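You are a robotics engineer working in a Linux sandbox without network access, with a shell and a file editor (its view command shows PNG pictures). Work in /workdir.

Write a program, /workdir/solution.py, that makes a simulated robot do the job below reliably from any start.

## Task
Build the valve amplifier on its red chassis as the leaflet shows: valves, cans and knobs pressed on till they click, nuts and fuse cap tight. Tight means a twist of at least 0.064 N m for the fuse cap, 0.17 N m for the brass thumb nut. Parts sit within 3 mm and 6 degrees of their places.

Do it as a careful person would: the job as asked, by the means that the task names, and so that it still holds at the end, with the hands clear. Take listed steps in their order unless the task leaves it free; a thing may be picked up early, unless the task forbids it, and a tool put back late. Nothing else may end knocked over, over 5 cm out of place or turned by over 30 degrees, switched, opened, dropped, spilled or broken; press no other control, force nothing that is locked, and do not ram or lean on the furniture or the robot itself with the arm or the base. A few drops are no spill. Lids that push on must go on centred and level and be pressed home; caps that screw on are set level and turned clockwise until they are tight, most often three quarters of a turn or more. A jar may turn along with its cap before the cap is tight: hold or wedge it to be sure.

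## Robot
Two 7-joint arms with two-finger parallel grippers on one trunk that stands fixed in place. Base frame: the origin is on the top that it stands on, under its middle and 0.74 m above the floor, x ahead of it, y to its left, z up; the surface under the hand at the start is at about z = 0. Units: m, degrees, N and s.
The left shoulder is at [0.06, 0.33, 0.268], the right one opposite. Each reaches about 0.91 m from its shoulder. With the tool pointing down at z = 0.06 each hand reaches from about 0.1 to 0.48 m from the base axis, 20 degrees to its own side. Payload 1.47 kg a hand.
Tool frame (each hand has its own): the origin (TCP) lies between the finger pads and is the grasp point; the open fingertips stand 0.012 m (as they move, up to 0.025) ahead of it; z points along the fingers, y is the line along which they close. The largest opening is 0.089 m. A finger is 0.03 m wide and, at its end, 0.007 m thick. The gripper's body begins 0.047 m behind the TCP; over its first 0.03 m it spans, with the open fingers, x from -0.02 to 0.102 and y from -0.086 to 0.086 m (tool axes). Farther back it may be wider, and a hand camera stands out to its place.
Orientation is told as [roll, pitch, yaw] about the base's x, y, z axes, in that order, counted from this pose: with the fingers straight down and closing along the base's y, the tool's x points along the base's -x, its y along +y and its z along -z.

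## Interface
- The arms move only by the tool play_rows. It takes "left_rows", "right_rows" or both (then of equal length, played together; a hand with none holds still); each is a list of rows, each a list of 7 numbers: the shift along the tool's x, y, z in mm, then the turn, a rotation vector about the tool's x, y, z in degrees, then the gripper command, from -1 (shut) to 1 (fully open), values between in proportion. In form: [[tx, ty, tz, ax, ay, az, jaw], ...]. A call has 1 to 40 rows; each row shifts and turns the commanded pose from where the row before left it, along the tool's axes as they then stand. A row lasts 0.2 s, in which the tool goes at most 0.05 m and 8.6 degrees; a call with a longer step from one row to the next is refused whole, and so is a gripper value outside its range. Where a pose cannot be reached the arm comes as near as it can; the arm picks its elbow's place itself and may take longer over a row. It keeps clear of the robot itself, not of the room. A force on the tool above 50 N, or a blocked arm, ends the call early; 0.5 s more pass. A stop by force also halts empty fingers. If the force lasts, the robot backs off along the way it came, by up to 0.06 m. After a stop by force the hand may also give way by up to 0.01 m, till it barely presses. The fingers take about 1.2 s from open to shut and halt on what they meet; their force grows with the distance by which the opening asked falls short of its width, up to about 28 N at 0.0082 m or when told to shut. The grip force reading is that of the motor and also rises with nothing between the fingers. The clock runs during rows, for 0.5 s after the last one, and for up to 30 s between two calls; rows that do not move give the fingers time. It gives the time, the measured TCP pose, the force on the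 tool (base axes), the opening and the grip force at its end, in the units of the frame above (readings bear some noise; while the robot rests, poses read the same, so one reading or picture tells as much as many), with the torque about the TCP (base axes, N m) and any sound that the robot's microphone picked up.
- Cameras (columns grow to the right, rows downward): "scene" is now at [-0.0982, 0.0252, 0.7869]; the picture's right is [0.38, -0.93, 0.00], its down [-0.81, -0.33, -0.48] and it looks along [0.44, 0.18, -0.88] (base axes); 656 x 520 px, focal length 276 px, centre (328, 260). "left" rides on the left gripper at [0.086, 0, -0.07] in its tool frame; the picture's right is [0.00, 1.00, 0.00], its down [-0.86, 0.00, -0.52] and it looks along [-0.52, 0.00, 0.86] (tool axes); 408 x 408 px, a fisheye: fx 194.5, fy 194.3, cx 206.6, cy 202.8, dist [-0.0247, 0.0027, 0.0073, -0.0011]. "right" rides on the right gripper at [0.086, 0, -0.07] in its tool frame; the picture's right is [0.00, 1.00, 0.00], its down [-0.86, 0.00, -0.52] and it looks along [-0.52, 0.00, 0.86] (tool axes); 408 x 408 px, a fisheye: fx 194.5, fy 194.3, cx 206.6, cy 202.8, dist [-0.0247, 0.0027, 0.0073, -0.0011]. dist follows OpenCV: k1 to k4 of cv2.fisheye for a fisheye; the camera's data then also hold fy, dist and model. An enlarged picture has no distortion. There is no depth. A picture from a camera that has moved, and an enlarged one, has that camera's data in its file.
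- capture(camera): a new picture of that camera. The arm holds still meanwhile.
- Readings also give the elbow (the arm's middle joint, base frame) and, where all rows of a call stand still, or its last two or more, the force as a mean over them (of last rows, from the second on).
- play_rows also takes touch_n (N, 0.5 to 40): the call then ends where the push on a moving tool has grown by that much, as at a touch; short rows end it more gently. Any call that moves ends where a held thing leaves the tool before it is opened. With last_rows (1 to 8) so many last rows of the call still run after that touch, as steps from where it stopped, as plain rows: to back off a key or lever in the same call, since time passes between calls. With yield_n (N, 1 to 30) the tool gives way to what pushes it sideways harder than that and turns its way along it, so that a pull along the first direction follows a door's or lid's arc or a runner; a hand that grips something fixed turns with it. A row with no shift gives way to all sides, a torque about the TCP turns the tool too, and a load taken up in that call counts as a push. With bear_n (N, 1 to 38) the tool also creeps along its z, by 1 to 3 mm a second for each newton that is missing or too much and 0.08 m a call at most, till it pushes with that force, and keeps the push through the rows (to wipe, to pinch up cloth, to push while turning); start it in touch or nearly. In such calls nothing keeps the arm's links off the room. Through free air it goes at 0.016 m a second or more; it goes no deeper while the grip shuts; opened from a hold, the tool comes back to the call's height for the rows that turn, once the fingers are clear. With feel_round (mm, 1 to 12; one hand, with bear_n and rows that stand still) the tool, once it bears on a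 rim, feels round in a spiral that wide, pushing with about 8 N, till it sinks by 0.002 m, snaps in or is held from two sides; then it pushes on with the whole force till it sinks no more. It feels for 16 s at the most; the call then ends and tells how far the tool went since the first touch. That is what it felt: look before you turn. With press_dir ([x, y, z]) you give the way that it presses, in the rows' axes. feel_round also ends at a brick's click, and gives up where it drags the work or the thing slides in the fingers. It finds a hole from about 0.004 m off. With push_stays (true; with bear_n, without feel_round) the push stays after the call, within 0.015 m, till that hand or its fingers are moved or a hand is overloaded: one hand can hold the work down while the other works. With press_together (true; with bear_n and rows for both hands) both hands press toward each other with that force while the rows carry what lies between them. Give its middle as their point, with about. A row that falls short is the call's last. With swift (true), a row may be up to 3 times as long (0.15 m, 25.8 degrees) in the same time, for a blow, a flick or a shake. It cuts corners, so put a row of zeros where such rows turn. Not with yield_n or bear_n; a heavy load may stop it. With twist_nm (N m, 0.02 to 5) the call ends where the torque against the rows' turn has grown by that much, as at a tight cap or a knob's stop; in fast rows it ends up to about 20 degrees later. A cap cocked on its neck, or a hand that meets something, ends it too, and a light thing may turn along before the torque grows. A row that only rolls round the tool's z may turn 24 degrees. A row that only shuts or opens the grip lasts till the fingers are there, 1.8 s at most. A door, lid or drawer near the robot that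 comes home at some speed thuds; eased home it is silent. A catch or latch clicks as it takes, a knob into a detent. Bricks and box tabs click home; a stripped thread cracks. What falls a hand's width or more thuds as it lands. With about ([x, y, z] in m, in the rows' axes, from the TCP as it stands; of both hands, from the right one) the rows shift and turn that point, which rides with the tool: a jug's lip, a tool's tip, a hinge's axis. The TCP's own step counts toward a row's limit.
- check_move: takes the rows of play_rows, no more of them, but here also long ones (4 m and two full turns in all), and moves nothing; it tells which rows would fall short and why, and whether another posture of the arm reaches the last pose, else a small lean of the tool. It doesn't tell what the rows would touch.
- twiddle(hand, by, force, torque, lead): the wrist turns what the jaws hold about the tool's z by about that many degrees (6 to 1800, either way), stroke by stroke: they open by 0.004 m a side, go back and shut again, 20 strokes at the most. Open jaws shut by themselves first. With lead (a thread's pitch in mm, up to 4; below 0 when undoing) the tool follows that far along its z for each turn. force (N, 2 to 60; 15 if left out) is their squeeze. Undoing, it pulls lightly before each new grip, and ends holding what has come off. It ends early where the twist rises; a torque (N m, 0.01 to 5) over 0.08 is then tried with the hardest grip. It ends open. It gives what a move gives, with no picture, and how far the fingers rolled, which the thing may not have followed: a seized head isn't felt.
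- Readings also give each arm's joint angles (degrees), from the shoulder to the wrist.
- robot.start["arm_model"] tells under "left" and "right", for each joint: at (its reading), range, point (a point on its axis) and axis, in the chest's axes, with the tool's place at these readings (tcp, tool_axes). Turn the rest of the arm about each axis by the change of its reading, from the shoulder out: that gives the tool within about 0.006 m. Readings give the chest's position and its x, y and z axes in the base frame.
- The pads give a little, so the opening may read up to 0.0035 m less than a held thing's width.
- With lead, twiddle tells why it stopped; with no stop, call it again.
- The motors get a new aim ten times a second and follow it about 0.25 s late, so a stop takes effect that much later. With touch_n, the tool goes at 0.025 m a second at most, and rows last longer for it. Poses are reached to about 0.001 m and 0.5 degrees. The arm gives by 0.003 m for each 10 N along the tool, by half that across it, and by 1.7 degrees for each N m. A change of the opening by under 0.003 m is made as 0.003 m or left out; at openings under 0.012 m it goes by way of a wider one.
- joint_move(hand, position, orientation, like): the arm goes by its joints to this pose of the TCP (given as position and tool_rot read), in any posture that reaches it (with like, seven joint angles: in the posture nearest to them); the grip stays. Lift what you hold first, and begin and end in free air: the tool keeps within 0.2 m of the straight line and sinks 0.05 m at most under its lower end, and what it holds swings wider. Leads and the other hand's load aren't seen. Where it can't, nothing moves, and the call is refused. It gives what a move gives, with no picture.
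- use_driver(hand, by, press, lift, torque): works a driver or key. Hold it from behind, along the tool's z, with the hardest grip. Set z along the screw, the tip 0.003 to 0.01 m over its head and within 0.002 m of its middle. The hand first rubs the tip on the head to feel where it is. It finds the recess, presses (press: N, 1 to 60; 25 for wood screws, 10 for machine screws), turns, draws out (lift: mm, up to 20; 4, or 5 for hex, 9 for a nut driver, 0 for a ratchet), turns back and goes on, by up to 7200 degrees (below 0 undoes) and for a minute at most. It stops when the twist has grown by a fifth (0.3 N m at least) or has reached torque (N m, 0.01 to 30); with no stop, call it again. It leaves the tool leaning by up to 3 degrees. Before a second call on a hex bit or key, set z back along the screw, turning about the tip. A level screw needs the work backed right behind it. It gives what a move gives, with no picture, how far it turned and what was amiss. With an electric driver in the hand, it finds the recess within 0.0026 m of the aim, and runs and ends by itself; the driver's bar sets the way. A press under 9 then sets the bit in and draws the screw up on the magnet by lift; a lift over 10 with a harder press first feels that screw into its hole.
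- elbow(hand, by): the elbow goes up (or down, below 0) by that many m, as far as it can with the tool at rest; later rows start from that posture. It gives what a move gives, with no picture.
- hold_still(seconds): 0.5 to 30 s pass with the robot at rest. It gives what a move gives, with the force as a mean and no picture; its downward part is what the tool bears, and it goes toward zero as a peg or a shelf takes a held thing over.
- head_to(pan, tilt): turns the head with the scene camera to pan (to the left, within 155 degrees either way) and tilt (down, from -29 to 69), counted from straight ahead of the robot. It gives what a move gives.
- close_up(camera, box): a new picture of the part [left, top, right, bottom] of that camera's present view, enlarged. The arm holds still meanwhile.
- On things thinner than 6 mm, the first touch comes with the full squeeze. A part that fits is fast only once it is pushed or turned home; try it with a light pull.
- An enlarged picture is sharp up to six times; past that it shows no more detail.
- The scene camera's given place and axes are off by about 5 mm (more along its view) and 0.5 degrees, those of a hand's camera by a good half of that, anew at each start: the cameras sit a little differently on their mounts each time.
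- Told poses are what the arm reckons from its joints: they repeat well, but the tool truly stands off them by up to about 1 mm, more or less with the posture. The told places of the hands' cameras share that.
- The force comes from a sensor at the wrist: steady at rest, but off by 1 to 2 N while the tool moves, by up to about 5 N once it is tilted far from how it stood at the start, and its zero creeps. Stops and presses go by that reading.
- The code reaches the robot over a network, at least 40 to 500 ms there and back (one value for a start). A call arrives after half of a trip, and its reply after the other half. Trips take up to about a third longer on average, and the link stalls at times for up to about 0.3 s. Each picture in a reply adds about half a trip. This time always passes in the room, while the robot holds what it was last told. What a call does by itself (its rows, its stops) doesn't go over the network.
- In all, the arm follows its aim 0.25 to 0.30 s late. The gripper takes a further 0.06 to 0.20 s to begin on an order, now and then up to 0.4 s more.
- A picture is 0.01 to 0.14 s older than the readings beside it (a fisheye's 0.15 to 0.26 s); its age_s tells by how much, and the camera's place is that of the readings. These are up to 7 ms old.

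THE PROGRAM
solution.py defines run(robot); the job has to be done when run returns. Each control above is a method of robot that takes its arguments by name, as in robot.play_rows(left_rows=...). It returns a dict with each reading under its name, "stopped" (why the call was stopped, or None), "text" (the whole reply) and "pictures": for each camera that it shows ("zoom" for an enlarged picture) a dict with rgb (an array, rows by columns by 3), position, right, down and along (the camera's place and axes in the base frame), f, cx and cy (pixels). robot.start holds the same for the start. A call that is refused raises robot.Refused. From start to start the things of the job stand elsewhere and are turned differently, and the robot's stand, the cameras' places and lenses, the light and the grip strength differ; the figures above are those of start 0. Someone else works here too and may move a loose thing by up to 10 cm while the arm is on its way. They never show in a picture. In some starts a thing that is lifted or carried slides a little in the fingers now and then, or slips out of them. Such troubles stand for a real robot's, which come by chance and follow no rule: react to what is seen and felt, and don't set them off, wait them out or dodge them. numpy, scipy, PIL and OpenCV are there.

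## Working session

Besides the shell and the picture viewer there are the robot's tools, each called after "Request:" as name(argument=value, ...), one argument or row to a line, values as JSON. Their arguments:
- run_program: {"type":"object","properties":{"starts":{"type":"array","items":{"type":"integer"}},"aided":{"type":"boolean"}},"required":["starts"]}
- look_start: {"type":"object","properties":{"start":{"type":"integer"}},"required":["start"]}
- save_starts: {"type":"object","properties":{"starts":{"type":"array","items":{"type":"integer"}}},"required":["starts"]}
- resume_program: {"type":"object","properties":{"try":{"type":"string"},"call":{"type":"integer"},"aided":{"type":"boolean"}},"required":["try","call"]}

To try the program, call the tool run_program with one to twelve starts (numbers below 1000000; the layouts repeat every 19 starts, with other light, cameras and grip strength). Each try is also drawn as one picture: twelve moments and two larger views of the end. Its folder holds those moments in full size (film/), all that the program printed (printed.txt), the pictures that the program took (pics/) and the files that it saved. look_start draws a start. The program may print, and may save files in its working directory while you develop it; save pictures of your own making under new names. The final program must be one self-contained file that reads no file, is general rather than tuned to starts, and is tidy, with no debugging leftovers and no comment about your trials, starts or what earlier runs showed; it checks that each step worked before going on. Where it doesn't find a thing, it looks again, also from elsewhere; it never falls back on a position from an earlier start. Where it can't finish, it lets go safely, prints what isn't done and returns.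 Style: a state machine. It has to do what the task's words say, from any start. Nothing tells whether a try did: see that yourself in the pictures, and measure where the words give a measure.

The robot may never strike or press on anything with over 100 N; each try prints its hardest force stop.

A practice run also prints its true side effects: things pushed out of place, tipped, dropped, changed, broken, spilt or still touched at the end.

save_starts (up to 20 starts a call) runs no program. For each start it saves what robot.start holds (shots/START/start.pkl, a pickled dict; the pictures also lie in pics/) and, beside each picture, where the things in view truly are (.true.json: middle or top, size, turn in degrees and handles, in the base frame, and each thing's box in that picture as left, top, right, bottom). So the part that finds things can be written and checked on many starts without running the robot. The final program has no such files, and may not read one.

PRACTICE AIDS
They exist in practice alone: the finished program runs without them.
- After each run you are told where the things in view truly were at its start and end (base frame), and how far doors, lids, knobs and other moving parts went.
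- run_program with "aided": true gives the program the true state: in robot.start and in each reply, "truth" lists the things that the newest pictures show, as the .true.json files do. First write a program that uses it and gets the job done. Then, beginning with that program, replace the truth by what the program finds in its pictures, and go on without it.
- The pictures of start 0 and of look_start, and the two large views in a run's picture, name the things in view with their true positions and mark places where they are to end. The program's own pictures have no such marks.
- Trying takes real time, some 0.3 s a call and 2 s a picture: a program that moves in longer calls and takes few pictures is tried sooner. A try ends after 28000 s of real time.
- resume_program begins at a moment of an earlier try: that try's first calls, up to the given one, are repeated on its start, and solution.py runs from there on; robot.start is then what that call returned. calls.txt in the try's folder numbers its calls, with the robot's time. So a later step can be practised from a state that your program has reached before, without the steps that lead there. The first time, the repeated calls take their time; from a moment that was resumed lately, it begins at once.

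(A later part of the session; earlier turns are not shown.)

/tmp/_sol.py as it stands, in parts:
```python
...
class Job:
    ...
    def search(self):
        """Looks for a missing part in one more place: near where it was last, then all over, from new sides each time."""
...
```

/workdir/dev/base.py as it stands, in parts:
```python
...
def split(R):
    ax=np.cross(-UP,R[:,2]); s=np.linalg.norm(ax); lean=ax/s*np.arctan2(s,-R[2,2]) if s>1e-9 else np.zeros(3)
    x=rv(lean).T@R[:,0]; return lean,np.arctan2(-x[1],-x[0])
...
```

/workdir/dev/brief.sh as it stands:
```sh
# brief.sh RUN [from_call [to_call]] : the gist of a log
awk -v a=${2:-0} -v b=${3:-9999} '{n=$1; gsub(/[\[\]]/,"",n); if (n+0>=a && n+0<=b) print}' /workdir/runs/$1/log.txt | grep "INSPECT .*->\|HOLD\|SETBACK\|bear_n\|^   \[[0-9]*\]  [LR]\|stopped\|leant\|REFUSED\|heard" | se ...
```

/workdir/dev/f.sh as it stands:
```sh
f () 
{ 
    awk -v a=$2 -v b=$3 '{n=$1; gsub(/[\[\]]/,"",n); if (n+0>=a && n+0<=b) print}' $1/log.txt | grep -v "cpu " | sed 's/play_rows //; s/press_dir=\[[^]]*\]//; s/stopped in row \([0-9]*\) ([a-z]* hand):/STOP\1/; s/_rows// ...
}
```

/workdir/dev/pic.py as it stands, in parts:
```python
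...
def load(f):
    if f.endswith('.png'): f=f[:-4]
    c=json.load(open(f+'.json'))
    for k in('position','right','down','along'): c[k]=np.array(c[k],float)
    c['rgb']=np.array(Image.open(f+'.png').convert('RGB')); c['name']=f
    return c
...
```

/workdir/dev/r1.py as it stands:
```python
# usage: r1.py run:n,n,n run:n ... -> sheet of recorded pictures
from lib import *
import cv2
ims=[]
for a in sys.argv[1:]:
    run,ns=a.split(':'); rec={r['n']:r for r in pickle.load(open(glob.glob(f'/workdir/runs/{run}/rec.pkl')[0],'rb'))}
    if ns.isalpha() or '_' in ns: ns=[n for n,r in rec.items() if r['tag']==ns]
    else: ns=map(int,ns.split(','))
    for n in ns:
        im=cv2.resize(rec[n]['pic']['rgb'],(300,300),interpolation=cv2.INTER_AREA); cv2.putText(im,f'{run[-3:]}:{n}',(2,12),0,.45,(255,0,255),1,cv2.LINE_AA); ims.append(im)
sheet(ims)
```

View /workdir/pics/m.png

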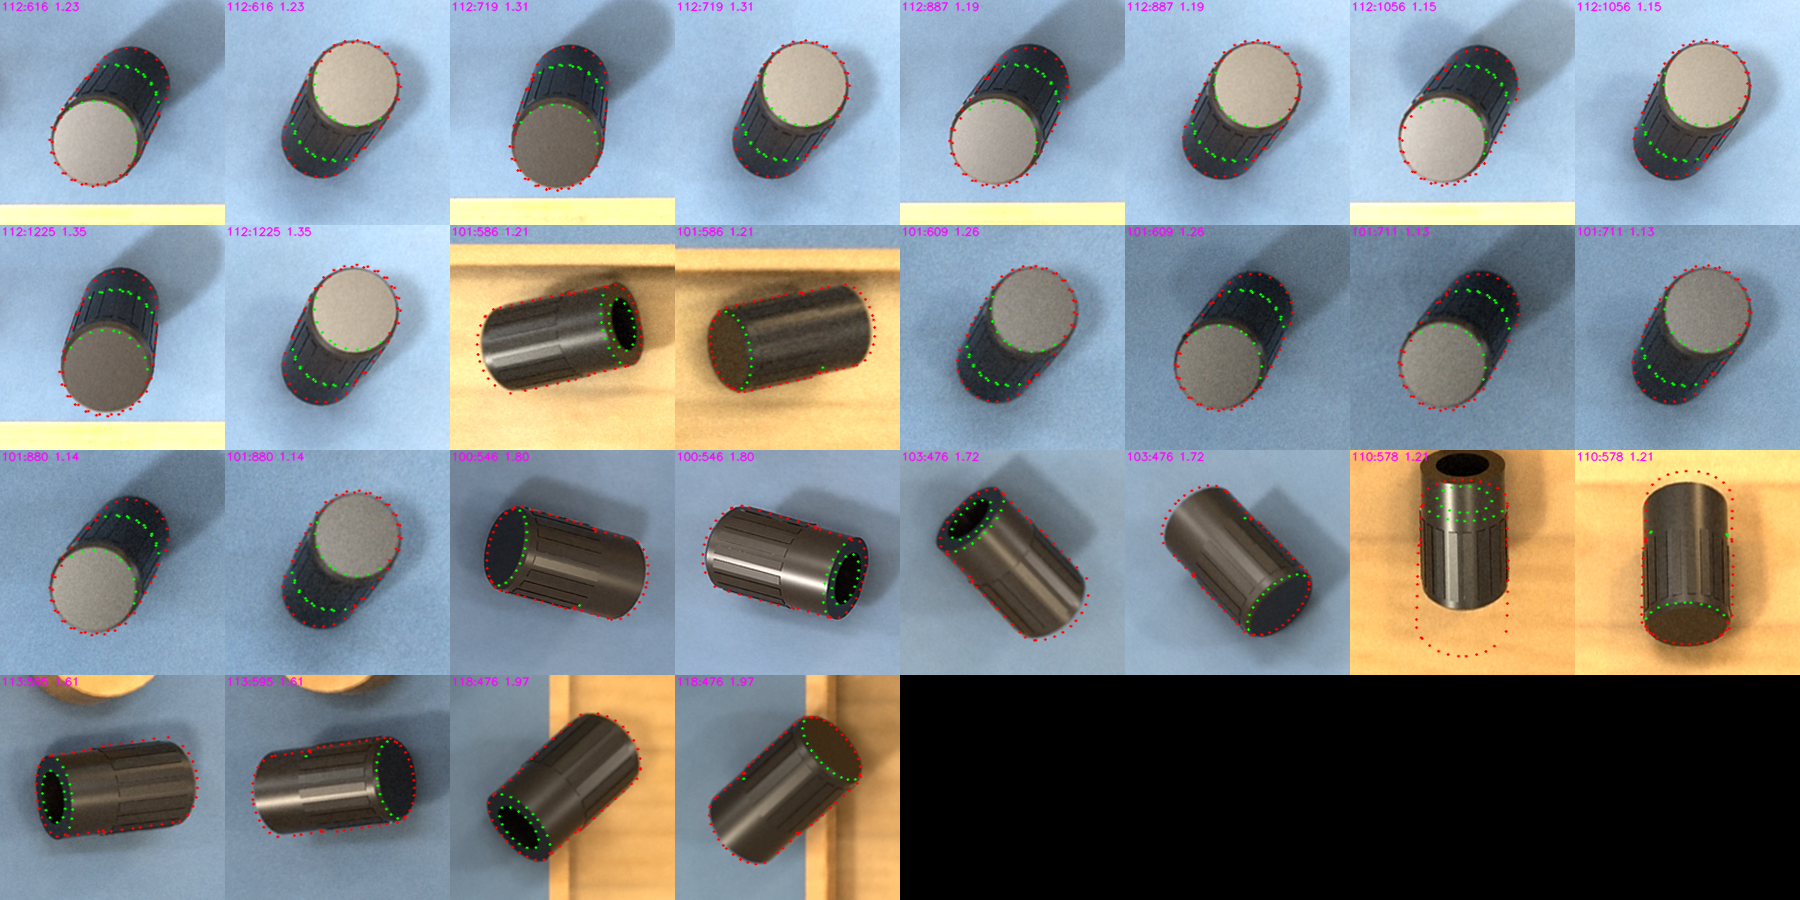

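```bash
cd /workdir/runs; cat 0{18,19,2}*/log.txt | grep "INSPECT .*->" | python -c "
import sys,re,collections
d=collections.defaultdict(list)
for l in sys.stdin:
    k=re.search(r'INSPECT ([a-z ]+) \[',l).group(1)
    m=re.search(r' s([\d.]+) err\[([^\]]*)\] tilt (\d+)/(\d+)',l)
    if m: d[k].append((float(m.group(1)),int(m.group(4)),max(abs(float(x)) for x in m.group(2).split()),abs(int(m.group(3))-int(m.group(4)))))
    else: d[k].append((-1,0,0,0))
for k,v in d.items():
    ok=sorted(x for x in v if x[0]>0); print(k,len(v),'none',len(v)-len(ok),'low',[(s,t) for s,t,_,_ in ok[:6]],'med',ok[len(ok)//2][0],'maxerr',sorted(x[2] for x in ok)[-3:],'tilt',sorted(x[3] for x in ok)[-3:])
"; grep -H "INSPECT .*-> None" 0{18,19,2}*/log.txt | cut -c1-150
```

```text
rectifier 13 none 0 low [(1.14, 92), (1.15, 92), (1.16, 92), (1.19, 102), (1.2, 92), (1.21, 92)] med 1.22 maxerr [1.6, 1.6, 1.8] tilt [3, 3, 3]
power valve 23 none 0 low [(0.86, 0), (0.91, 91), (0.99, 0), (1.01, 91), (1.05, 0), (1.07, 0)] med 1.14 maxerr [1.7, 1.8, 2.9] tilt [3, 3, 180]
small valve 28 none 1 low [(0.99, 90), (1.03, 90), (1.03, 90), (1.06, 90), (1.08, 90), (1.08, 90)] med 1.15 maxerr [2.1, 2.1, 2.3] tilt [1, 1, 2]
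screening can 22 none 0 low [(1.43, 90), (1.46, 90), (1.5, 90), (1.57, 90), (1.64, 90), (1.7, 90)] med 1.76 maxerr [1.4, 4.1, 4.2] tilt [1, 1, 1]
valve guard 24 none 0 low [(1.54, 0), (1.54, 0), (1.57, 0), (1.59, 0), (1.59, 0), (1.65, 0)] med 1.92 maxerr [1.8, 2.0, 3.0] tilt [91, 91, 91]
thumb nut 26 none 0 low [(1.28, 90), (1.54, 90), (1.6, 49), (1.6, 90), (1.63, 90), (1.63, 180)] med 1.79 maxerr [1.4, 1.4, 1.5] tilt [1, 2, 3]
fuse 26 none 0 low [(0.86, 0), (1.06, 0), (1.15, 0), (1.17, 0), (1.17, 0), (1.22, 0)] med 1.32 maxerr [2.2, 2.3, 6.9] tilt [9, 10, 30]
fuse cap 28 none 8 low [(1.32, 88), (1.36, 0), (1.38, 88), (1.61, 88), (1.67, 88), (1.67, 88)] med 1.75 maxerr [1.3, 1.3, 1.4] tilt [2, 2, 2]
knob 29 none 1 low [(1.4, 0), (1.42, 30), (1.57, 90), (1.59, 0), (1.6, 0), (1.6, 0)] med 1.75 maxerr [1.2, 1.3, 2.0] tilt [0, 1, 1]
018_start101/log.txt:   [152] INSPECT small valve [115.9 547.9   9.8] -> None
026_start114/log.txt:   [110] INSPECT fuse cap [254.5 -57.5  20.5] -> None
027_start101/log.txt:   [612] INSPECT fuse cap [240.7 -59.7  24.7] -> None
027_start101/log.txt:   [714] INSPECT fuse cap [241.6 -59.7  24.5] -> None
027_start101/log.txt:   [883] INSPECT fuse cap [239.6 -61.1  25.7] -> None
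027_start112/log.txt:   [619] INSPECT fuse cap [231.2 -46.1  25. ] -> None
027_start112/log.txt:   [722] INSPECT fuse cap [228.2 -47.9  26.7] -> None
027_start112/log.txt:   [890] INSPECT fuse cap [230.8 -46.4  24.4] -> None
027_start112/log.txt:   [1059] INSPECT fuse cap [231.4 -47.1  25.3] -> None
027_start118/log.txt:   [721] INSPECT knob [268.6 399.3  18.5] -> None
```

```bash
cd /workdir/dev; bash brief.sh 027_start102 370 560 | cut -c1-210
```

```text
   [372] HOLD phi0[-2,36]x0  err[0.1 0.3 0.3] tilt 0/0
   [380] INSPECT thumb nut [321.5  79.   12.5] -> [322.2  76.3  12. ] [0.11, 0.99, -0.01] s1.86 err[0.2 0.3 1. ] tilt 91/90
385 641.8 2  R [322.6,82.3,77.7] [0.2,-0.5,-96.3] F[0.1,0.2,0.0] T[-0.05,0.02,-0.01] w0.0/12.2 STOP2 the held thing left the tool
   [385] SETBACK the part left the fingers
   [399] INSPECT thumb nut [321.7  96.9   6.3] -> [321.3  96.4   7. ] [0.0, 0.0, -1.0] s1.63 err[0.3 1.4 0. ] tilt 180/180
   [404]  R phi-180[-37,0]x0
   [409] HOLD phi-180[-37,0]x0  err[0.5 0.6 1.1] tilt 90/90
   [414]  L phi0[0,37]x1
417 683.6 18 swift=True  L [259.0,103.5,238.5] [35.6,-27.6,170.7] F[0.2,-0.2,-0.3] T[-0.02,0.04,-0.02] w0.0/17.6 heard: thud STOP10 the held thing left the tool
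   [417] SETBACK the left hand did not get there: STOP10 the held thing left the tool; the commanded pose is now the measured one
   [448] INSPECT thumb nut [269.5 125.6  12.1] -> [269.8 126.5  12.1] [0.15, -0.99, -0.01] s1.28 err[0.8 0.5 1.1] tilt 91/90
   [453]  R phi90[-1,29]x-14
456 739.4 13 touch_n=4  R [351.2,-30.3,36.8] [-0.1,0.0,-44.9] F[0.5,0.2,0.8] T[-0.09,0.0,0.01] w22.4/27.8 STOP12 the force on the tool changed by as much as was asked
   [464] INSPECT thumb nut [360.8 -39.9  21.2] -> [360.5 -38.9  20.8] [-0.7, 0.71, -0.01] s1.66 err[-0.5  1.1  0.8] tilt 90/90
   [469]  R phi-90[-28,2]x-13
   [474] HOLD phi-90[-28,2]x-13  err[-0.8 -0.3  0.3] tilt 45/44
   [474] SETBACK the part has slid in the fingers
   [476] HOLD phi-88[-28,3]x-13  err[ 0.1  1.7 -1.4] tilt 43/44
480 770.6 13 touch_n=4  R [360.5,-52.0,37.9] [0.2,1.7,89.9] F[0.1,0.1,0.9] T[0.0,-0.02,0.0] w22.4/27.8 STOP13 the force on the tool changed by as much as was asked
   [488] INSPECT thumb nut [360.5 -39.7  18.3] -> [360.7 -42.5  20.8] [-0.01, 1.0, -0.01] s1.60 err[-0.3  0.5  0.8] tilt 90/90
   [493]  R phi-90[-28,2]x-13
   [498] HOLD phi-90[-28,2]x-13  err[-0.4  0.8  0.9] tilt 45/45
502 798.0 1  R [310.6,6.7,254.9] [0.3,-44.8,89.7] F[0.2,0.1,0.4] T[-0.07,0.01,0.02] w34.3/0.0 STOP1 the held thing left the tool
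   [503] SETBACK the part left the fingers
   [547] INSPECT thumb nut [ 353.9 -116.8   21.3] -> [ 354.8 -115.7   20.4] [0.08, -1.0, -0.01] s1.54 err[0.8 1.3 0.4] tilt 90/90
   [552] SETBACK the part left the fingers
```

```bash
cd /workdir/dev; . ./f.sh; cd ../runs; f 027_start102 380 386 250; echo ...; f 027_start102 399 417 250; echo ...; f 027_start102 448 456 200;  echo ...; f 027_start102 493 503 200; echo ...; f 027_start102 547 553 200
```

```text
380 631.9 close_up camera=right 
   [380] INSPECT thumb nut [321.5  79.   12.5] -> [322.2  76.3  12. ] [0.11, 0.99, -0.01] s1.86 err[0.2 0.3 1. ] tilt 91/90
   [380] == PICK second nut
381 631.9 check_move right=11  every row is in reach
382 636.1 right=5 swift=True  R [322.3,80.8,60.5] [0.1,-0.6,-96.3] F[0.3,0.4,0.2] T[-0.06,0.04,-0.01] w39.6/0.0 q[64,18,-6,124,3,38,-28]
383 639.0 right=11 touch_n=4  R [323.0,82.1,27.8] [0.1,-0.5,-96.3] F[0.1,0.5,0.2] T[-0.08,0.01,-0.01] w39.6/0.2 q[63,23,-6,124,3,34,-28]
384 640.4 right=1  R [322.9,82.1,27.6] [0.2,-0.5,-96.3] F[-0.1,0.6,0.0] T[-0.07,-0.02,-0.01] w22.4/28.4 q[63,23,-6,124,3,34,-28]
385 641.8 right=2  R [322.6,82.3,77.7] [0.2,-0.5,-96.3] F[0.1,0.2,0.0] T[-0.05,0.02,-0.01] w0.0/12.2 q[63,16,-6,123,2,41,-27] STOP2 the held thing left the tool
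   [385] SETBACK the part left the fingers
   [385] == RECOVER second nut
386 643.5 right=1  R [322.6,82.2,77.5] [0.2,-0.5,-96.3] F[0.0,0.2,-0.1] T[-0.04,-0.01,0.0] w34.0/0.0 q[63,16,-6,123,2,41,-27]
...
399 655.6 close_up camera=right 
   [399] INSPECT thumb nut [321.7  96.9   6.3] -> [321.3  96.4   7. ] [0.0, 0.0, -1.0] s1.63 err[0.3 1.4 0. ] tilt 180/180
   [399] == PICK second nut
400 655.6 check_move right=17  every row is in reach
401 659.9 right=12 swift=True  R [321.5,95.9,49.4] [0.1,0.1,129.8] F[0.1,0.4,0.1] T[-0.06,-0.01,-0.01] w39.9/0.0 q[81,23,-23,121,14,38,99]
402 661.8 right=6 touch_n=4  R [321.3,96.4,31.1] [0.1,0.0,129.8] F[0.1,0.4,0.0] T[-0.07,0.0,0.0] w39.9/0.0 q[80,26,-22,121,16,36,98]
403 663.2 right=1  R [321.2,96.7,31.5] [0.1,0.0,130.3] F[0.0,0.2,0.7] T[-0.02,0.0,-0.01] w22.4/27.7 q[80,25,-22,121,16,36,97]
404 664.3 right=2  R [321.2,96.1,81.1] [0.1,0.0,130.3] F[0.2,0.4,-0.7] T[-0.06,0.02,-0.01] w22.4/28.0 q[82,19,-24,120,11,43,100]
   [404]  R phi-180[-37,0]x0
   [404] == DECIDE second nut
   [404] == PASS_OVER second nut
405 664.3 check_move right=14  every row is in reach
406 667.3 right=10 swift=True  R [349.5,5.1,250.4] [90.7,-75.1,-1.0] F[0.5,0.0,0.0] T[-0.07,0.0,0.06] w22.4/28.0 q[64,-9,-44,154,105,74,44]
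407 667.3 check_move left=15  every row is in reach
408 670.3 left=11 swift=True  L [349.3,125.6,250.5] [-90.2,15.1,0.0] F[-0.3,0.2,-1.0] T[-0.16,0.02,0.03] w47.9/0.0 q[-6,-9,-4,157,82,95,136]
409 670.3 close_up camera=right 
   [409] HOLD phi-180[-37,0]x0  err[0.5 0.6 1.1] tilt 90/90 -> phi-180[-39,-2]x0  err[0.5 3.5 1.1] tilt 90/90
410 671.7 left=2  L [349.9,72.7,250.2] [-89.5,14.8,-0.1] F[0.1,0.6,-0.8] T[-0.15,0.01,0.02] w47.9/0.0 q[0,-10,2,158,92,89,137]
411 673.4 left=5 touch_n=4  L [350.4,57.8,249.9] [-90.2,15.1,-0.2] F[0.1,0.7,-0.4] T[-0.09,0.02,0.0] w47.9/0.1 q[2,-9,4,157,95,88,136]
412 675.1 left=1  L [350.4,58.0,249.7] [-90.2,15.1,-0.2] F[0.1,0.6,-0.6] T[-0.04,0.07,-0.02] w22.4/28.0 q[2,-9,4,157,95,88,136]
413 676.5 right=1  R [349.5,5.1,250.4] [90.9,-75.1,-1.1] F[0.5,-0.1,0.2] T[-0.04,0.0,0.07] w33.7/0.1 q[64,-9,-44,154,105,74,44]
414 677.8 right=3  R [349.1,-54.8,249.6] [90.8,-75.0,-1.1] F[0.7,-0.1,0.2] T[-0.05,0.0,0.1] w33.7/0.1 q[56,-14,-48,158,92,77,46]
   [414]  L phi0[0,37]x1
   [414] == DECIDE second nut
   [414] == FIT second nut
415 680.6 right=9 swift=True  R [399.1,-453.4,280.8] [-0.2,-0.1,160.0] F[0.2,0.6,0.1] T[-0.09,0.02,0.0] w33.7/0.0 q[28,-31,-39,130,-19,76,18]
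416 680.6 check_move left=18  every row is in reach
417 683.6 left=18 swift=True  L [259.0,103.5,238.5] [35.6,-27.6,170.7] F[0.2,-0.2,-0.3] T[-0.02,0.04,-0.02] w0.0/17.6 q[12,-24,6,145,42,84,3] heard: thud STOP10 the held thing left the tool
   [417] SETBACK the left hand did not get there: STOP10 the held thing left the tool; the commanded pose is now the measured one
   [417] == RECOVER second nut
...
448 717.4 close_up camera=right 
   [448] INSPECT thumb nut [269.5 125.6  12.1] -> [269.8 126.5  12.1] [0.15, -0.99, -0.01] s1.28 err[0.8 0.5 1.1] tilt 91/90
   [448] == PICK second nut
449 717.4 check_move right=21  every row is in reach
450 726.6 right=15 swift=True  R [271.3,111.7,59.9] [0.3,-1.0,98.2] F[0.0,0.6,0.5] T[-0.08,-0.03,0.01] w39.6/0.1 q[46,19,19,124,-9,37,152]
451 729.5 right=11 touch_n=4  R [271.9,112.8,27.6] [0.3,-1.0,98.2] F[0.1,0.4,0.3] T[-0.07,0.01,0.0] w39.6/0.1 q[47,24,17,124,-11,33,154]
452 731.0 right=1  R [272.0,112.8,27.4] [-0.2,-1.1,98.2] F[0.1,0.3,0.4] T[-0.06,0.0,0.0] w22.4/27.9 q[47,23,17,125,-12,32,154]
453 732.0 right=2  R [271.7,112.4,77.2] [-0.2,-1.0,98.2] F[0.3,0.7,-0.1] T[-0.11,0.02,0.01] w22.4/28.2 q[46,17,19,124,-8,39,152]
   [453]  R phi90[-1,29]x-14
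   [453] == DECIDE second nut
   [453] == PUT_DOWN second nut
454 732.0 check_move right=18  every row is in reach
455 736.3 right=16 swift=True  R [351.5,-29.4,67.0] [-0.2,-0.4,-44.9] F[-0.1,0.4,0.0] T[-0.05,-0.02,0.0] w22.4/27.5 q[14,8,32,139,-8,35,-83]
456 739.4 right=13 touch_n=4  R [351.2,-30.3,36.8] [-0.1,0.0,-44.9] F[0.5,0.2,0.8] T[-0.09,0.0,0.01] w22.4/27.8 q[15,13,30,140,-13,30,-80] STOP12 the force on the tool changed by as much as was asked
...
493 787.6 right=2  R [364.1,-55.5,89.5] [10.1,0.7,90.3] F[0.2,0.6,0.3] T[-0.1,-0.01,0.02] w23.8/27.6 q[14,8,26,132,3,49,127]
   [493]  R phi-90[-28,2]x-13
   [493] == DECIDE second nut
   [493] == PASS_OVER second nut
494 787.6 check_move right=9  every row is in reach
495 789.6 right=6 swift=True  R [310.4,7.0,254.5] [0.1,-44.9,89.8] F[0.4,0.2,0.0] T[-0.09,0.03,0.04] w23.8/27.6 q[22,-29,18,150,66,46,86]
496 789.6 check_move left=14  every row is in reach
497 792.5 left=10 swift=True  L [309.1,99.5,319.4] [45.0,-0.1,179.9] F[0.4,0.3,-0.7] T[-0.12,0.05,-0.03] w47.9/0.1 q[0,-46,12,149,55,76,-6]
498 792.5 close_up camera=right 
   [498] HOLD phi-90[-28,2]x-13  err[-0.4  0.8  0.9] tilt 45/45 -> phi-90[-28,2]x-13  err[-0.4  2.4 -0.7] tilt 45/45
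499 793.9 left=2  L [310.7,60.4,276.2] [45.0,-0.2,179.8] F[0.1,0.0,-0.5] T[-0.08,0.02,0.0] w47.9/0.1 q[3,-41,19,153,63,66,-8]
500 795.4 left=4 touch_n=4  L [311.1,51.3,268.6] [45.1,-0.1,179.9] F[-0.1,0.1,-0.7] T[-0.11,0.0,0.02] w47.9/0.1 q[4,-40,21,153,65,63,-9]
501 797.1 left=1  L [310.8,50.8,269.3] [45.2,0.4,179.8] F[-0.6,-2.0,1.9] T[-0.23,0.0,-0.05] w23.8/27.7 q[4,-40,21,153,65,63,-9]
502 798.0 right=1  R [310.6,6.7,254.9] [0.3,-44.8,89.7] F[0.2,0.1,0.4] T[-0.07,0.01,0.02] w34.3/0.0 q[21,-29,18,150,66,46,86] STOP1 the held thing left the tool
503 800.1 right=3  R [310.2,-35.1,297.1] [0.3,-44.8,89.8] F[0.3,0.2,0.5] T[-0.08,0.04,0.03] w34.3/0.1 q[18,-38,12,150,58,57,90]
   [503] SETBACK the part left the fingers
   [503] == RECOVER second nut
...
547 847.3 close_up camera=right 
   [547] INSPECT thumb nut [ 353.9 -116.8   21.3] -> [ 354.8 -115.7   20.4] [0.08, -1.0, -0.01] s1.54 err[0.8 1.3 0.4] tilt 90/90
   [547] == PICK second nut
548 847.3 check_move right=20  every row is in reach
549 852.7 right=14 swift=True  R [356.8,-102.1,74.0] [-10.0,0.6,-85.7] F[-0.1,0.3,0.3] T[-0.05,-0.03,0.02] w40.3/0.1 q[95,6,-60,140,16,46,-71]
550 855.7 right=12 touch_n=4  R [357.4,-102.9,39.4] [-10.0,0.6,-85.7] F[0.2,0.4,0.4] T[-0.07,0.01,0.02] w40.3/0.0 q[90,15,-54,140,26,43,-80]
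551 857.2 right=1  R [357.4,-102.8,39.5] [-10.0,0.6,-85.7] F[0.1,0.4,0.6] T[-0.07,0.0,0.02] w23.8/27.7 q[90,15,-54,140,26,43,-80]
552 858.4 right=2  R [357.5,-102.6,89.8] [-10.0,0.6,-85.7] F[0.0,0.3,0.4] T[-0.04,-0.02,0.01] w18.5/1.5 q[95,2,-60,140,10,48,-67]
   [552] SETBACK the part left the fingers
   [552] == RECOVER second nut
553 859.9 right=1  R [357.4,-102.6,89.7] [-10.0,0.6,-85.7] F[0.0,0.3,0.3] T[-0.04,-0.02,0.01] w34.0/0.1 q[95,2,-60,140,10,48,-67]
   [553] == CHOOSE second nut
   [553] == SEARCH second nut
```

```bash
cd /workdir/runs; for r in 0{19,2}*; do awk -v r=$r '/== (PICK|PASS_OVER|FIT|PUT_DOWN) (first|second) nut/{on=1; next} /== .* (guard|fuse|knob)/{on=0} on&&/^   \[[0-9]*\]  [LR] /{s=s" "$2$3} on&&/SETBACK/{s=s" X("$3" "$4" "$5")"} END{if(s)print r,s}' $r/log.txt; done; grep -H "left the fingers\|left the tool" 0{18,19,2}*/log.txt | grep SETBACK | cut -c1-120
```

```text
019_start103  Lphi0[-4,33]x1
019_start104  Lphi-0[-4,33]x0
019_start105  Lphi0[-4,33]x-0
027_start100  Lphi-0[-2,35]x1 Rphi-15[-5,39]x2
027_start101  Lphi0[-5,32]x-0 Rphi-0[-4,33]x1
027_start102  Rphi-0[-3,34]x-0 X(the part left) Rphi-180[-37,0]x0 Lphi0[0,37]x1 X(the left hand) Rphi90[-1,29]x-14 Rphi-90[-28,2]x-13 X(the part has) Rphi-90[-28,2]x-13 X(the part left) X(the part left) Rphi-45[-24,24]x-12
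027_start103  Lphi-0[-4,34]x0 Rphi15[-7,36]x4
027_start110  Rphi-0[-1,36]x-0 Rphi45[-17,31]x7 Rphi-90[-28,2]x-13 Lphi1[2,40]x-1
027_start112  Rphi-0[-4,33]x-0 Lphi0[-5,32]x1
027_start113  Rphi15[-8,36]x3 Rphi45[-10,37]x-1
027_start118  Lphi-0[-5,32]x0 Lphi-0[1,38]x-6
020_start100/log.txt:   [63] SETBACK the right hand did not get there: stopped in row 5 (right hand): the held thing lef
027_start100/log.txt:   [58] SETBACK the part left the fingers
027_start102/log.txt:   [385] SETBACK the part left the fingers
027_start102/log.txt:   [417] SETBACK the left hand did not get there: stopped in row 10 (left hand): the held thing lef
027_start102/log.txt:   [503] SETBACK the part left the fingers
027_start102/log.txt:   [552] SETBACK the part left the fingersawk: fatal: cannot open file `022_start111/log.txt' for reading: No such file or directory
awk: fatal: cannot open file `023_start105/log.txt' for reading: No such file or directory
awk: fatal: cannot open file `023_start114/log.txt' for reading: No such file or directory
awk: fatal: cannot open file `024_start105/log.txt' for reading: No such file or directory
awk: fatal: cannot open file `025_start105/log.txt' for reading: No such file or directory
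```

```bash
cd /workdir/dev; python r1.py 027_start102:377,380,396,399,409,445,448,474,476,498,544,547
```

```text
(no output)
```

View /workdir/pics/m.png

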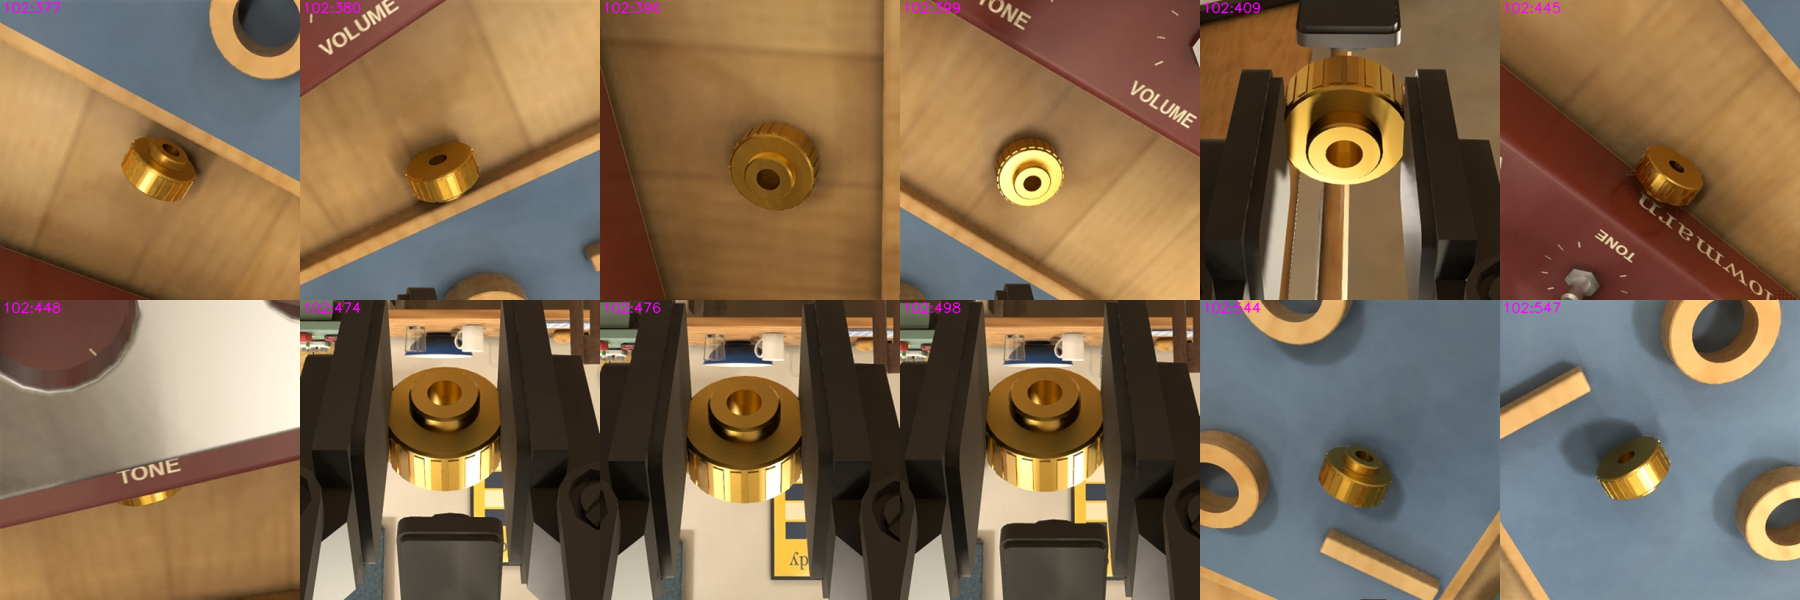

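```bash
cd /workdir/runs; python - <<'E'
import re,glob,numpy as np,collections
rows=[]
for f in sorted(glob.glob('02[0-7]*/log.txt')):
    st=''
    for l in open(f):
        m=re.search(r'== (\w+) (.*)',l)
        if m: st,step=m.groups()
        m=re.search(r'\[(\d+)\] HOLD (\S+) +err\[([^\]]*)\] tilt (\d+)/(\d+) -> (\S+) +err\[([^\]]*)\] tilt (\d+)/(\d+)',l)
        if m:
            a=np.array(m[3].split(),float); b=np.array(m[7].split(),float)
            rows.append((f[:12],m[1],st,step.split()[-1],m[2],m[6],a,b,abs(int(m[4])-int(m[5])),abs(int(m[8])-int(m[9]))))
d=np.array([np.linalg.norm(r[6]-r[7]) for r in rows]); A=np.array([np.linalg.norm(r[6]) for r in rows]); B=np.array([np.linalg.norm(r[7]) for r in rows])
print(len(rows))
for lo,hi in((0,.5),(.5,1),(1,1.5),(1.5,2),(2,2.5),(2.5,3),(3,4),(4,99)):
    k=(d>=lo)&(d<hi); print(lo,hi,k.sum(),'before',A[k].mean().round(2),'after',B[k].mean().round(2),'better',(B[k]<A[k]).sum())
for r,dd,a,b in zip(rows,d,A,B):
    if dd>2.2 or a>3 or r[8]>4 or r[9]>4: print(*r[:6],r[6],r[7],r[8],r[9])
E
```

```text
266
0 0.5 90 before 1.2 after 1.21 better 35
0.5 1 58 before 0.96 after 0.99 better 26
1 1.5 44 before 1.24 after 1.36 better 15
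1.5 2 31 before 1.7 after 1.72 better 13
2 2.5 14 before 1.29 after 1.89 better 3
2.5 3 7 before 1.77 after 1.82 better 3
3 4 4 before 2.39 after 1.7 better 3
4 99 18 before 3.4 after 4.17 better 11
020_start105 64 FIT guard phi90[-15,15]x0 phi90[-16,14]x1 [ 0.  -0.6 -0.9] [ 0.3 -0.5 -1.1] 90 90
020_start105 67 FIT guard phi90[-16,14]x1 phi90[-16,14]x1 [ 0.3 -0.1 -1. ] [ 0.3 -0.1 -1. ] 90 90
020_start105 89 FIT fuse phi-43[1,49]x10 phi-44[-13,35]x0 [ 0.1 -0.8 -0.6] [ 0.2 -0.6 13. ] 1 2
020_start105 115 FIT fuse phi-47[-6,41]x4 phi-48[-13,34]x-1 [ 1.   0.9 -2.1] [1.1 1.2 4.9] 5 5
020_start105 138 FIT fuse phi-45[-6,41]x3 phi-45[-17,30]x-5 [ 3.8  5.6 -1.5] [3.8 5.7 9.1] 25 25
021_start100 64 FIT guard phi90[-55,-25]x40 phi96[-58,-24]x40 [-0.  -0.7  5.2] [-0.  -0.6 -0.6] 83 90
021_start105 64 FIT guard phi90[-15,15]x0 phi90[-15,15]x-0 [0.6 0.4 0.2] [ 0.8  0.6 -1.2] 90 90
021_start111 63 FIT guard phi90[-15,15]x0 phi90[-16,14]x1 [-0.2 -0.1 -0.8] [-1.  -0.  -0.8] 90 90
021_start111 104 PASS_OVER cap phi-90[-30,1]x-15 phi-89[-27,3]x-12 [0.1 0.6 1.1] [ 0.1 -1.1 -0.6] 0 1
021_start111 116 FIT cap phi30[2,49]x-7 phi39[1,48]x-8 [-0.1 -0.2 -1.9] [ 0.9  1.  -1.8] 1 9
021_start111 119 FIT cap phi39[1,48]x-8 phi39[0,48]x-8 [ 0.1  0.1 -2. ] [ 0.1  0.1 -1.7] 6 6
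021_start111 121 RECOVER cap phi39[1,48]x-8 phi39[1,48]x-8 [ 0.2  0.9 -2.2] [ 0.1  0.8 -2.2] 7 6
021_start111 127 FIT cap phi39[1,48]x-8 phi39[1,48]x-8 [-0.   0.4 -2. ] [-0.   0.4 -2. ] 7 7
026_start100 64 FIT guard phi90[-55,-25]x40 phi91[-55,-25]x40 [-0.2 -1.2 -0.6] [-0.2 -1.2 -1.1] 90 91
026_start100 276 TIGHTEN cap phi0[8,44]x0 phi-1[11,49]x0 [0.1 0.2 3.1] [-0.2  0.1 -0.9] 0 1
026_start100 293 TIGHTEN cap phi0[8,44]x0 phi0[12,49]x0 [0.1 0.3 3.3] [ 0.1  0.3 -1.1] 0 0
026_start100 310 TIGHTEN cap phi0[8,44]x0 phi0[11,48]x0 [0.1 0.2 3.1] [ 0.   0.2 -0.9] 0 0
026_start100 327 TIGHTEN cap phi0[8,44]x0 phi-1[10,48]x0 [0.1 0.1 2.3] [-0.1  0.1 -0.8] 0 1
026_start100 344 TIGHTEN cap phi0[8,44]x0 phi0[11,48]x0 [-0.5  0.   3. ] [-0.5 -0.  -0.6] 0 0
026_start100 361 TIGHTEN cap phi0[8,44]x0 phi-2[11,49]x0 [0.3 0.2 3.2] [-0.1  0.  -0.8] 0 2
026_start105 64 FIT guard phi90[-15,15]x0 phi91[-16,14]x1 [-0.6  0.1 -1.5] [ 0.1  0.6 -1.5] 90 91
026_start105 505 TIGHTEN cap phi-60[-5,39]x6 phi-59[-3,42]x9 [ 0.4 -0.1  2.8] [ 0.3 -0.5  0.2] 0 1
026_start111 63 FIT guard phi90[-15,15]x0 phi90[-15,15]x0 [-0.9 -0.1  0. ] [-0.9 -0.1 -1.4] 90 90
026_start111 118 PASS_OVER cap phi-90[-30,-0]x-15 phi-88[-27,4]x-12 [0.5 1.  0.8] [ 0.6 -1.2 -1.2] 1 0
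026_start111 289 TIGHTEN cap phi0[8,44]x0 phi-2[11,49]x1 [ 0.2 -1.1  2.9] [-0.1 -0.2 -1.1] 0 2
026_start111 306 TIGHTEN cap phi0[8,44]x0 phi-1[12,49]x0 [ 0.1 -0.9  3.4] [ 0.  -0.7 -0.9] 0 0
026_start111 323 TIGHTEN cap phi0[8,44]x0 phi-2[10,48]x1 [-0.1 -0.3  2.5] [-0.2  0.2 -0.1] 0 1
026_start114 64 FIT guard phi90[24,55]x-39 phi90[24,55]x-39 [-0.2  0.6 -0.3] [-0.2  0.6 -1.8] 89 89
026_start114 340 TIGHTEN cap phi0[8,44]x0 phi0[8,44]x0 [ 0.7 -1.   3.1] [ 0.7 -1.   3.1] 0 0
026_start114 370 FIT knob phi-0[-3,34]x0 phi-0[-1,36]x0 [ 0.6 -0.2  0.2] [ 0.6 -0.3 -2. ] 1 1
027_start100 325 FIT guard phi90[-15,15]x-0 phi91[-15,15]x-0 [ 0.1 -3.5  2.6] [ 0.1 -3.5 -3.2] 90 91
027_start100 329 FIT guard phi91[-15,15]x-0 phi93[-17,16]x-0 [-0.  -2.7 -3.8] [-0.1 -2.7 -2.3] 87 89
027_start101 95 PASS_OVER valve phi-120[-54,-9]x-21 phi-128[-57,-11]x-19 [-0.2 -0.5  3.1] [-0.2  1.2 -1.2] 7 1
027_start101 281 FIT guard phi90[-15,15]x0 phi90[-15,15]x0 [ 0.   1.  -0.7] [ 0.  1. -0.] 90 90
027_start101 501 FIT fuse phi0[4,41]x-0 phi0[-6,31]x-0 [-0.9  0.6 -0.7] [-0.9  0.6  9. ] 0 0
027_start101 503 RECOVER fuse phi0[-6,31]x-0 phi0[-5,32]x-0 [-1.2  0.   9.5] [-1.2  0.   8.3] 0 0
027_start101 527 FIT fuse phi0[4,41]x-1 phi0[-7,30]x-1 [-0.3  0.2  0.1] [-0.3  0.3 11.1] 0 0
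027_start101 529 RECOVER fuse phi0[-7,30]x-1 phi0[-5,32]x-1 [-0.7  0.6 10.9] [-0.7  0.6  9.1] 0 0
027_start101 556 RECOVER fuse phi-0[4,41]x1 phi-0[-3,34]x1 [-0.4  0.1  0. ] [-0.4  0.1  7.3] 0 0
027_start102 179 PASS_OVER valve phi-90[-40,-10]x-25 phi-92[-41,-10]x-25 [-0.2  4.   5. ] [-0.2  4.2  5.2] 19 17
027_start102 191 FIT valve phi-0[-3,34]x-1 phi-0[6,43]x-1 [-1.4  1.1  8. ] [-1.4  1.1 -0.8] 1 1
027_start102 277 FIT guard phi90[-16,14]x1 phi90[-16,14]x1 [ 0.6 -0.3  1.6] [ 0.6 -0.3  0.8] 90 90
027_start102 409 PASS_OVER nut phi-180[-37,0]x0 phi-180[-39,-2]x0 [0.5 0.6 1.1] [0.5 3.5 1.1] 0 0
027_start102 474 PASS_OVER nut phi-90[-28,2]x-13 phi-88[-28,3]x-13 [-0.8 -0.3  0.3] [-0.8  1.5 -1.3] 1 1
027_start102 498 PASS_OVER nut phi-90[-28,2]x-13 phi-90[-28,2]x-13 [-0.4  0.8  0.9] [-0.4  2.4 -0.7] 0 0
027_start103 222 PASS_OVER can phi-90[-13,17]x2 phi-90[-13,17]x2 [-0.4  0.7  2.6] [-0.4 -1.7  0.2] 1 1
027_start103 287 FIT guard phi90[-14,16]x-1 phi90[-15,15]x-0 [0.2 1.1 0.3] [0.7 1.  0.3] 90 90
027_start110 115 PASS_OVER valve phi-90[-28,2]x-13 phi-98[-32,3]x-13 [ 0.8 -2.3  1. ] [ 0.8 -1.  -0.4] 8 1
027_start110 147 PASS_OVER valve phi-90[-41,-11]x-26 phi-90[-41,-11]x-26 [0.5 2.7 4. ] [0.5 3.1 4.4] 12 12
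027_start110 159 FIT valve phi0[-2,35]x0 phi0[-0,37]x0 [ 0.3 -0.1  3.1] [ 0.3 -0.1  1.1] 3 3
027_start110 179 PASS_OVER valve phi90[-36,-6]x21 phi90[-36,-6]x21 [0.5 3.1 2.7] [ 0.5 -0.3 -0.6] 10 10
027_start110 276 FIT guard phi90[-15,15]x-0 phi90[-15,15]x-0 [0.6 0.3 0.7] [ 0.6  0.3 -0.2] 89 89
027_start112 247 FIT can phi-0[7,44]x0 phi-1[9,47]x0 [-0.7 -0.1  0.7] [-0.4 -0.1 -1.8] 0 1
027_start112 269 FIT guard phi90[-14,16]x-1 phi90[-15,15]x-0 [-1.   0.4 -1.8] [-0.8  0.4 -1.8] 90 91
027_start112 292 FIT nut phi-0[-4,33]x-0 phi-2[1,39]x0 [0.4 0.7 4.1] [ 0.5  0.4 -1.7] 0 3
027_start113 107 FIT valve phi-0[12,49]x0 phi-2[9,47]x1 [-0.5  1.3 -1.6] [0.1 1.8 0.9] 2 0
027_start113 278 FIT guard phi90[-13,17]x-2 phi90[-14,17]x-2 [-0.6 -0.4 -0.5] [-0.6 -0.4 -0.7] 89 90
027_start113 284 FIT guard phi90[-14,17]x-2 phi89[-14,17]x-2 [-0.8 -0.9 -1.1] [-0.8 -0.9 -1.5] 86 85
027_start113 286 RECOVER guard phi90[-14,17]x-2 phi89[-14,17]x-2 [-0.5  0.  -0.6] [-0.5  0.  -0.9] 84 83
027_start113 292 FIT guard phi89[-14,17]x-2 phi89[-13,17]x-2 [-1.  -0.9 -1.1] [-1.  -0.9 -1.1] 90 90
027_start113 314 FIT nut phi15[-8,36]x3 phi15[-5,39]x3 [ 0.9 -1.1 -0.5] [ 0.6 -0.3 -3.4] 1 1
027_start113 400 FIT nut phi45[-10,37]x-1 phi45[-8,39]x-1 [ 0.3 -0.1  0.2] [-0.3  1.5 -1.6] 1 1
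027_start113 771 TIGHTEN cap phi0[8,44]x0 phi-1[10,47]x0 [ 0.6 -1.   0.2] [ 0.5 -0.7 -2.3] 0 1
027_start118 148 PASS_OVER valve phi-90[-37,-7]x-22 phi-90[-37,-7]x-22 [ 0.6 -1.7  1.6] [ 0.6 -3.3 -0.1] 1 1
027_start118 277 FIT guard phi90[-16,15]x1 phi90[-16,15]x1 [0.8 0.2 0.6] [0.8 0.2 0.9] 89 89
027_start118 744 FIT knob phi0[-8,29]x0 phi-0[-6,31]x0 [ 0.1 -1.   0.1] [ 0.1 -0.9 -2.1] 0 0
```

```bash
cd /workdir/dev; cat h3.py; python - <<'E'
import pickle,glob
for run in sorted(glob.glob('/workdir/runs/02*/rec.pkl')):
    rec=pickle.load(open(run,'rb'))
    print(run[14:26],[r['n'] for r in rec if r['tag']=='check_hold' and r['hold'][0]=='fuse'])
E
```

```text
from h1 import *
def check(r,h):
    e=Eyes(types.SimpleNamespace(pose=lambda hand:r['pose'],cameras={r['hand']:types.SimpleNamespace(error=r['error'],wood=r['wood'],place=(r['pic']['position']-r['pose'][0])@r['pose'][1])},photograph=lambda *a:r['pic']),None,None)
    return e.check_hold(r['hand'],h)
if __name__=='__main__':
    E=[]
    for name,r,h,t in cases(sys.argv[1] if len(sys.argv)>1 else '*'):
        if abs(t['tilt']-180)<3: continue
        p,R=r['pose']; t0=time.time(); g=check(r,h); dt=time.time()-t0
        e0,e1=((x.part(p,R).centre-t['centre'])@R*1e3 for x in(h,g)); E.append([e0,e1])
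        if os.environ.get('V') or np.abs(e1).max()>2 or np.abs(e0).max()>3: print(name,h.kind.name[:9].ljust(9),f'phi{np.degrees(np.arctan2(h.axis[0],-h.axis[2])):4.0f}',e0,'->',e1,f"tilt {angle_between(h.part(p,R).axis,UP):.0f}->{angle_between(g.part(p,R).axis,UP):.0f}/{t['tilt']} {dt:.2f}s")
    E=np.array(E); print(len(E),np.sqrt((E**2).mean(0)).round(2).tolist())
020_start100 []
020_start105 [86, 89, 112, 115, 138]
020_start111 []
020_start114 []
021_start100 [88]
021_start105 [85]
021_start111 [84]
021_start114 []
026_start100 [89]
026_start105 [86]
026_start111 [85, 89, 91, 97]
026_start114 [87]
027_start100 [538]
027_start101 [501, 503, 527, 529, 556, 578]
027_start102 []
027_start103 [469]
027_start110 [570]
027_start112 [609]
027_start113 [587]
027_start118 [469]
```

```bash
cd /workdir/dev; python r1.py 027_start101:501,527,556,578 020_start105:86,89,115,138 026_start111:85,89 027_start100:538 027_start112:609; bash brief.sh 027_start101 485 612 | cut -c1-170; cat h1.py | head -30
```

```text
   [488] INSPECT fuse [230.8   9.7  25. ] -> [231.   10.3  25. ] [0.0, 0.0, 1.0] s1.34 err[1.  0.3 0. ] tilt 0/0
   [493]  R phi0[4,41]x-0
   [501] HOLD phi0[4,41]x-0  err[-0.9  0.6 -0.7] tilt 0/0
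   [501] SETBACK the part has slid in the fingers
   [503] HOLD phi0[-6,31]x-0  err[-1.2  0.   9.5] tilt 0/0
506 957.8 13 touch_n=4  R [240.3,-60.2,53.6] [-0.2,-0.4,89.9] F[0.1,-0.4,1.0] T[0.03,0.05,-0.02] w6.4/27.1 STOP10 the force on the tool changed by as much as was asked
   [514] INSPECT fuse [240.4 -59.7  33.3] -> [241.1 -60.8  25. ] [0.0, 0.0, 1.0] s1.33 err[1.1 0.2 0. ] tilt 0/0
   [519]  R phi0[4,41]x-1
   [527] HOLD phi0[4,41]x-1  err[-0.3  0.2  0.1] tilt 0/0
   [527] SETBACK the part has slid in the fingers
   [529] HOLD phi0[-7,30]x-1  err[-0.7  0.6 10.9] tilt 0/0
532 992.2 13 touch_n=4  R [240.0,-59.4,54.2] [0.0,0.0,89.7] F[-0.1,-0.5,1.0] T[0.07,0.05,-0.02] w6.4/27.0 STOP9 the force on the tool changed by as much as was asked
   [540] INSPECT fuse [240.  -58.8  34.2] -> [239.8 -60.4  25. ] [0.0, 0.0, 1.0] s1.34 err[ 0.8 -0.4  0. ] tilt 0/0
   [545]  R phi-0[4,41]x1
   [554] SETBACK the right hand cannot get to the place
   [556] HOLD phi-0[4,41]x1  err[-0.4  0.1  0. ] tilt 0/0
559 1028.9 13 touch_n=4  R [239.8,-60.3,54.2] [0.0,-0.3,-120.2] F[-0.2,-0.2,0.9] T[0.06,0.0,-0.02] w6.4/27.6 STOP10 the force on the tool changed by as much as was asked
   [567] INSPECT fuse [240.  -59.9  32.2] -> [240.7 -60.5  25. ] [0.0, 0.0, 1.0] s1.35 err[0.7 0.5 0. ] tilt 0/0
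   [572]  L phi0[4,41]x-0
   [578] HOLD phi0[4,41]x-0  err[ 1.1 -0.2 -0.1] tilt 0/0
580 1060.0 11 bear_n=3   L [181.2,144.2,103.2] [0.3,1.3,-10.1] F[-1.5,1.4,3.0] T[-0.02,-0.02,0.01] w6.0/26.9
581 1065.0 3 bear_n=3  feel_round=4  L [181.2,144.0,90.0] [-0.1,0.9,-10.1] F[-0.3,0.3,0.9] T[-0.02,-0.03,0.01] w6.0/27.5 : [-0.0002, -0.0001, -0.0133] STOP3 sank
   [589] INSPECT fuse cap [ 172.5 -112.8   11. ] -> [ 172.1 -113.2   11.6] [-0.21, 0.98, 0.02] s1.94 err[ 1.1 -0.2  0.6] tilt 89/88
   [601]  R phi45[-3,44]x-5
604 1110.5 13 touch_n=4  R [223.0,-62.8,49.6] [0.0,44.9,-170.1] F[-0.6,-0.9,0.2] T[0.06,-0.03,0.1] w22.8/27.8 STOP12 the force on the tool changed by as much as was asked
   [612] INSPECT fuse cap [240.7 -59.7  24.7] -> None
from lib import *
build(globals()); G=globals()
import types
np.set_printoptions(precision=1,suppress=True,linewidth=200)
K={k.name:k for k in G.values() if isinstance(k,(Round,Plate))}
KEY={'rectifier':'rectifier','power valve':'power','small valve':'small','screening can':'screening can','fuse cap':'fuse cap','knob':'knob','thumb nut':'nut','fuse':'fuse','valve guard':'guard'}
def cases(pat='*'):
    for f in sorted(glob.glob(f'/workdir/runs/{pat}/rec.pkl')):
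        for r in pickle.load(open(f,'rb')):
            if r['tag']=='check_hold' and r['truth']:
                n,c,a,w=r['hold']; h=Hold(K[n],c,a,w,0); part=h.part(*r['pose'])
                T=[t for t in r['truth'] if KEY[n] in t['name'] and 'board' not in t['name'] and (n!='fuse' or t['name']=='fuse')]
                if T: yield f.split('/')[3][:3]+'_'+f.split('/')[3][-3:]+f":{r['n']}",r,h,min(T,key=lambda t:np.linalg.norm(t['centre']-part.centre))
def mkview(r,h,centre=None):
    p,R=r['pose']; part=h.part(p,R); eye=true_place(r['pic'],r['error'])[0]
    half=min(np.hypot(h.kind.length/2,h.kind.radius),.05)+.012
    return View([r['pic']],cam(r['error'],r['wood']),part.centre,half,half/200,frame(eye-part.centre,R[:,1]))
def lines_only(kind,centres,axes,view,blur):
    own,(points,across,outline,faces,colours)=kind.showing(axes,unit(view.eye-centres))
    points,beside=(view.pixels(some@np.float32(np.swapaxes(own,1,2))+np.float32(centres[:,None])) for some in(points,points+MM*across))
    (u,v),(even,odd)=np.moveaxis(beside-points,-1,0),np.moveaxis(sampled(view.at_level(blur)[1],points),-1,0)
    w=sampled(view.seen,points)
    return (((even*(u*u-v*v)+odd*2*u*v)/(u*u+v*v+1e-6))*w).mean(1)/(w.mean(1)+.1)
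def fit(h,pose,view,tol=0.0):
    p,R=pose; best=np.zeros((1,3))
    def ev(o,blur):
        c=h.centre+np.c_[o[:,0],0*o[:,0],o[:,1]]*MM; a=rotation(np.outer(o[:,2],[0,1,0]))@h.axis
        return lines_only(h.kind,p+c@R.T,a@R.T,view,blur)-tol*np.linalg.norm(o*[1,.6,.4],axis=1)
    for blur,step,n,keep in((1.0,1.5,8,8),(.5,.6,3,3),(.3,.25,3,1)):
        s=np.arange(-n,n+1)*step; o=(best[:,None]+np.stack(grid(s,s,2*s[n-min(n,5):n+min(n,5)+1]),1)).reshape(-1,3)
```

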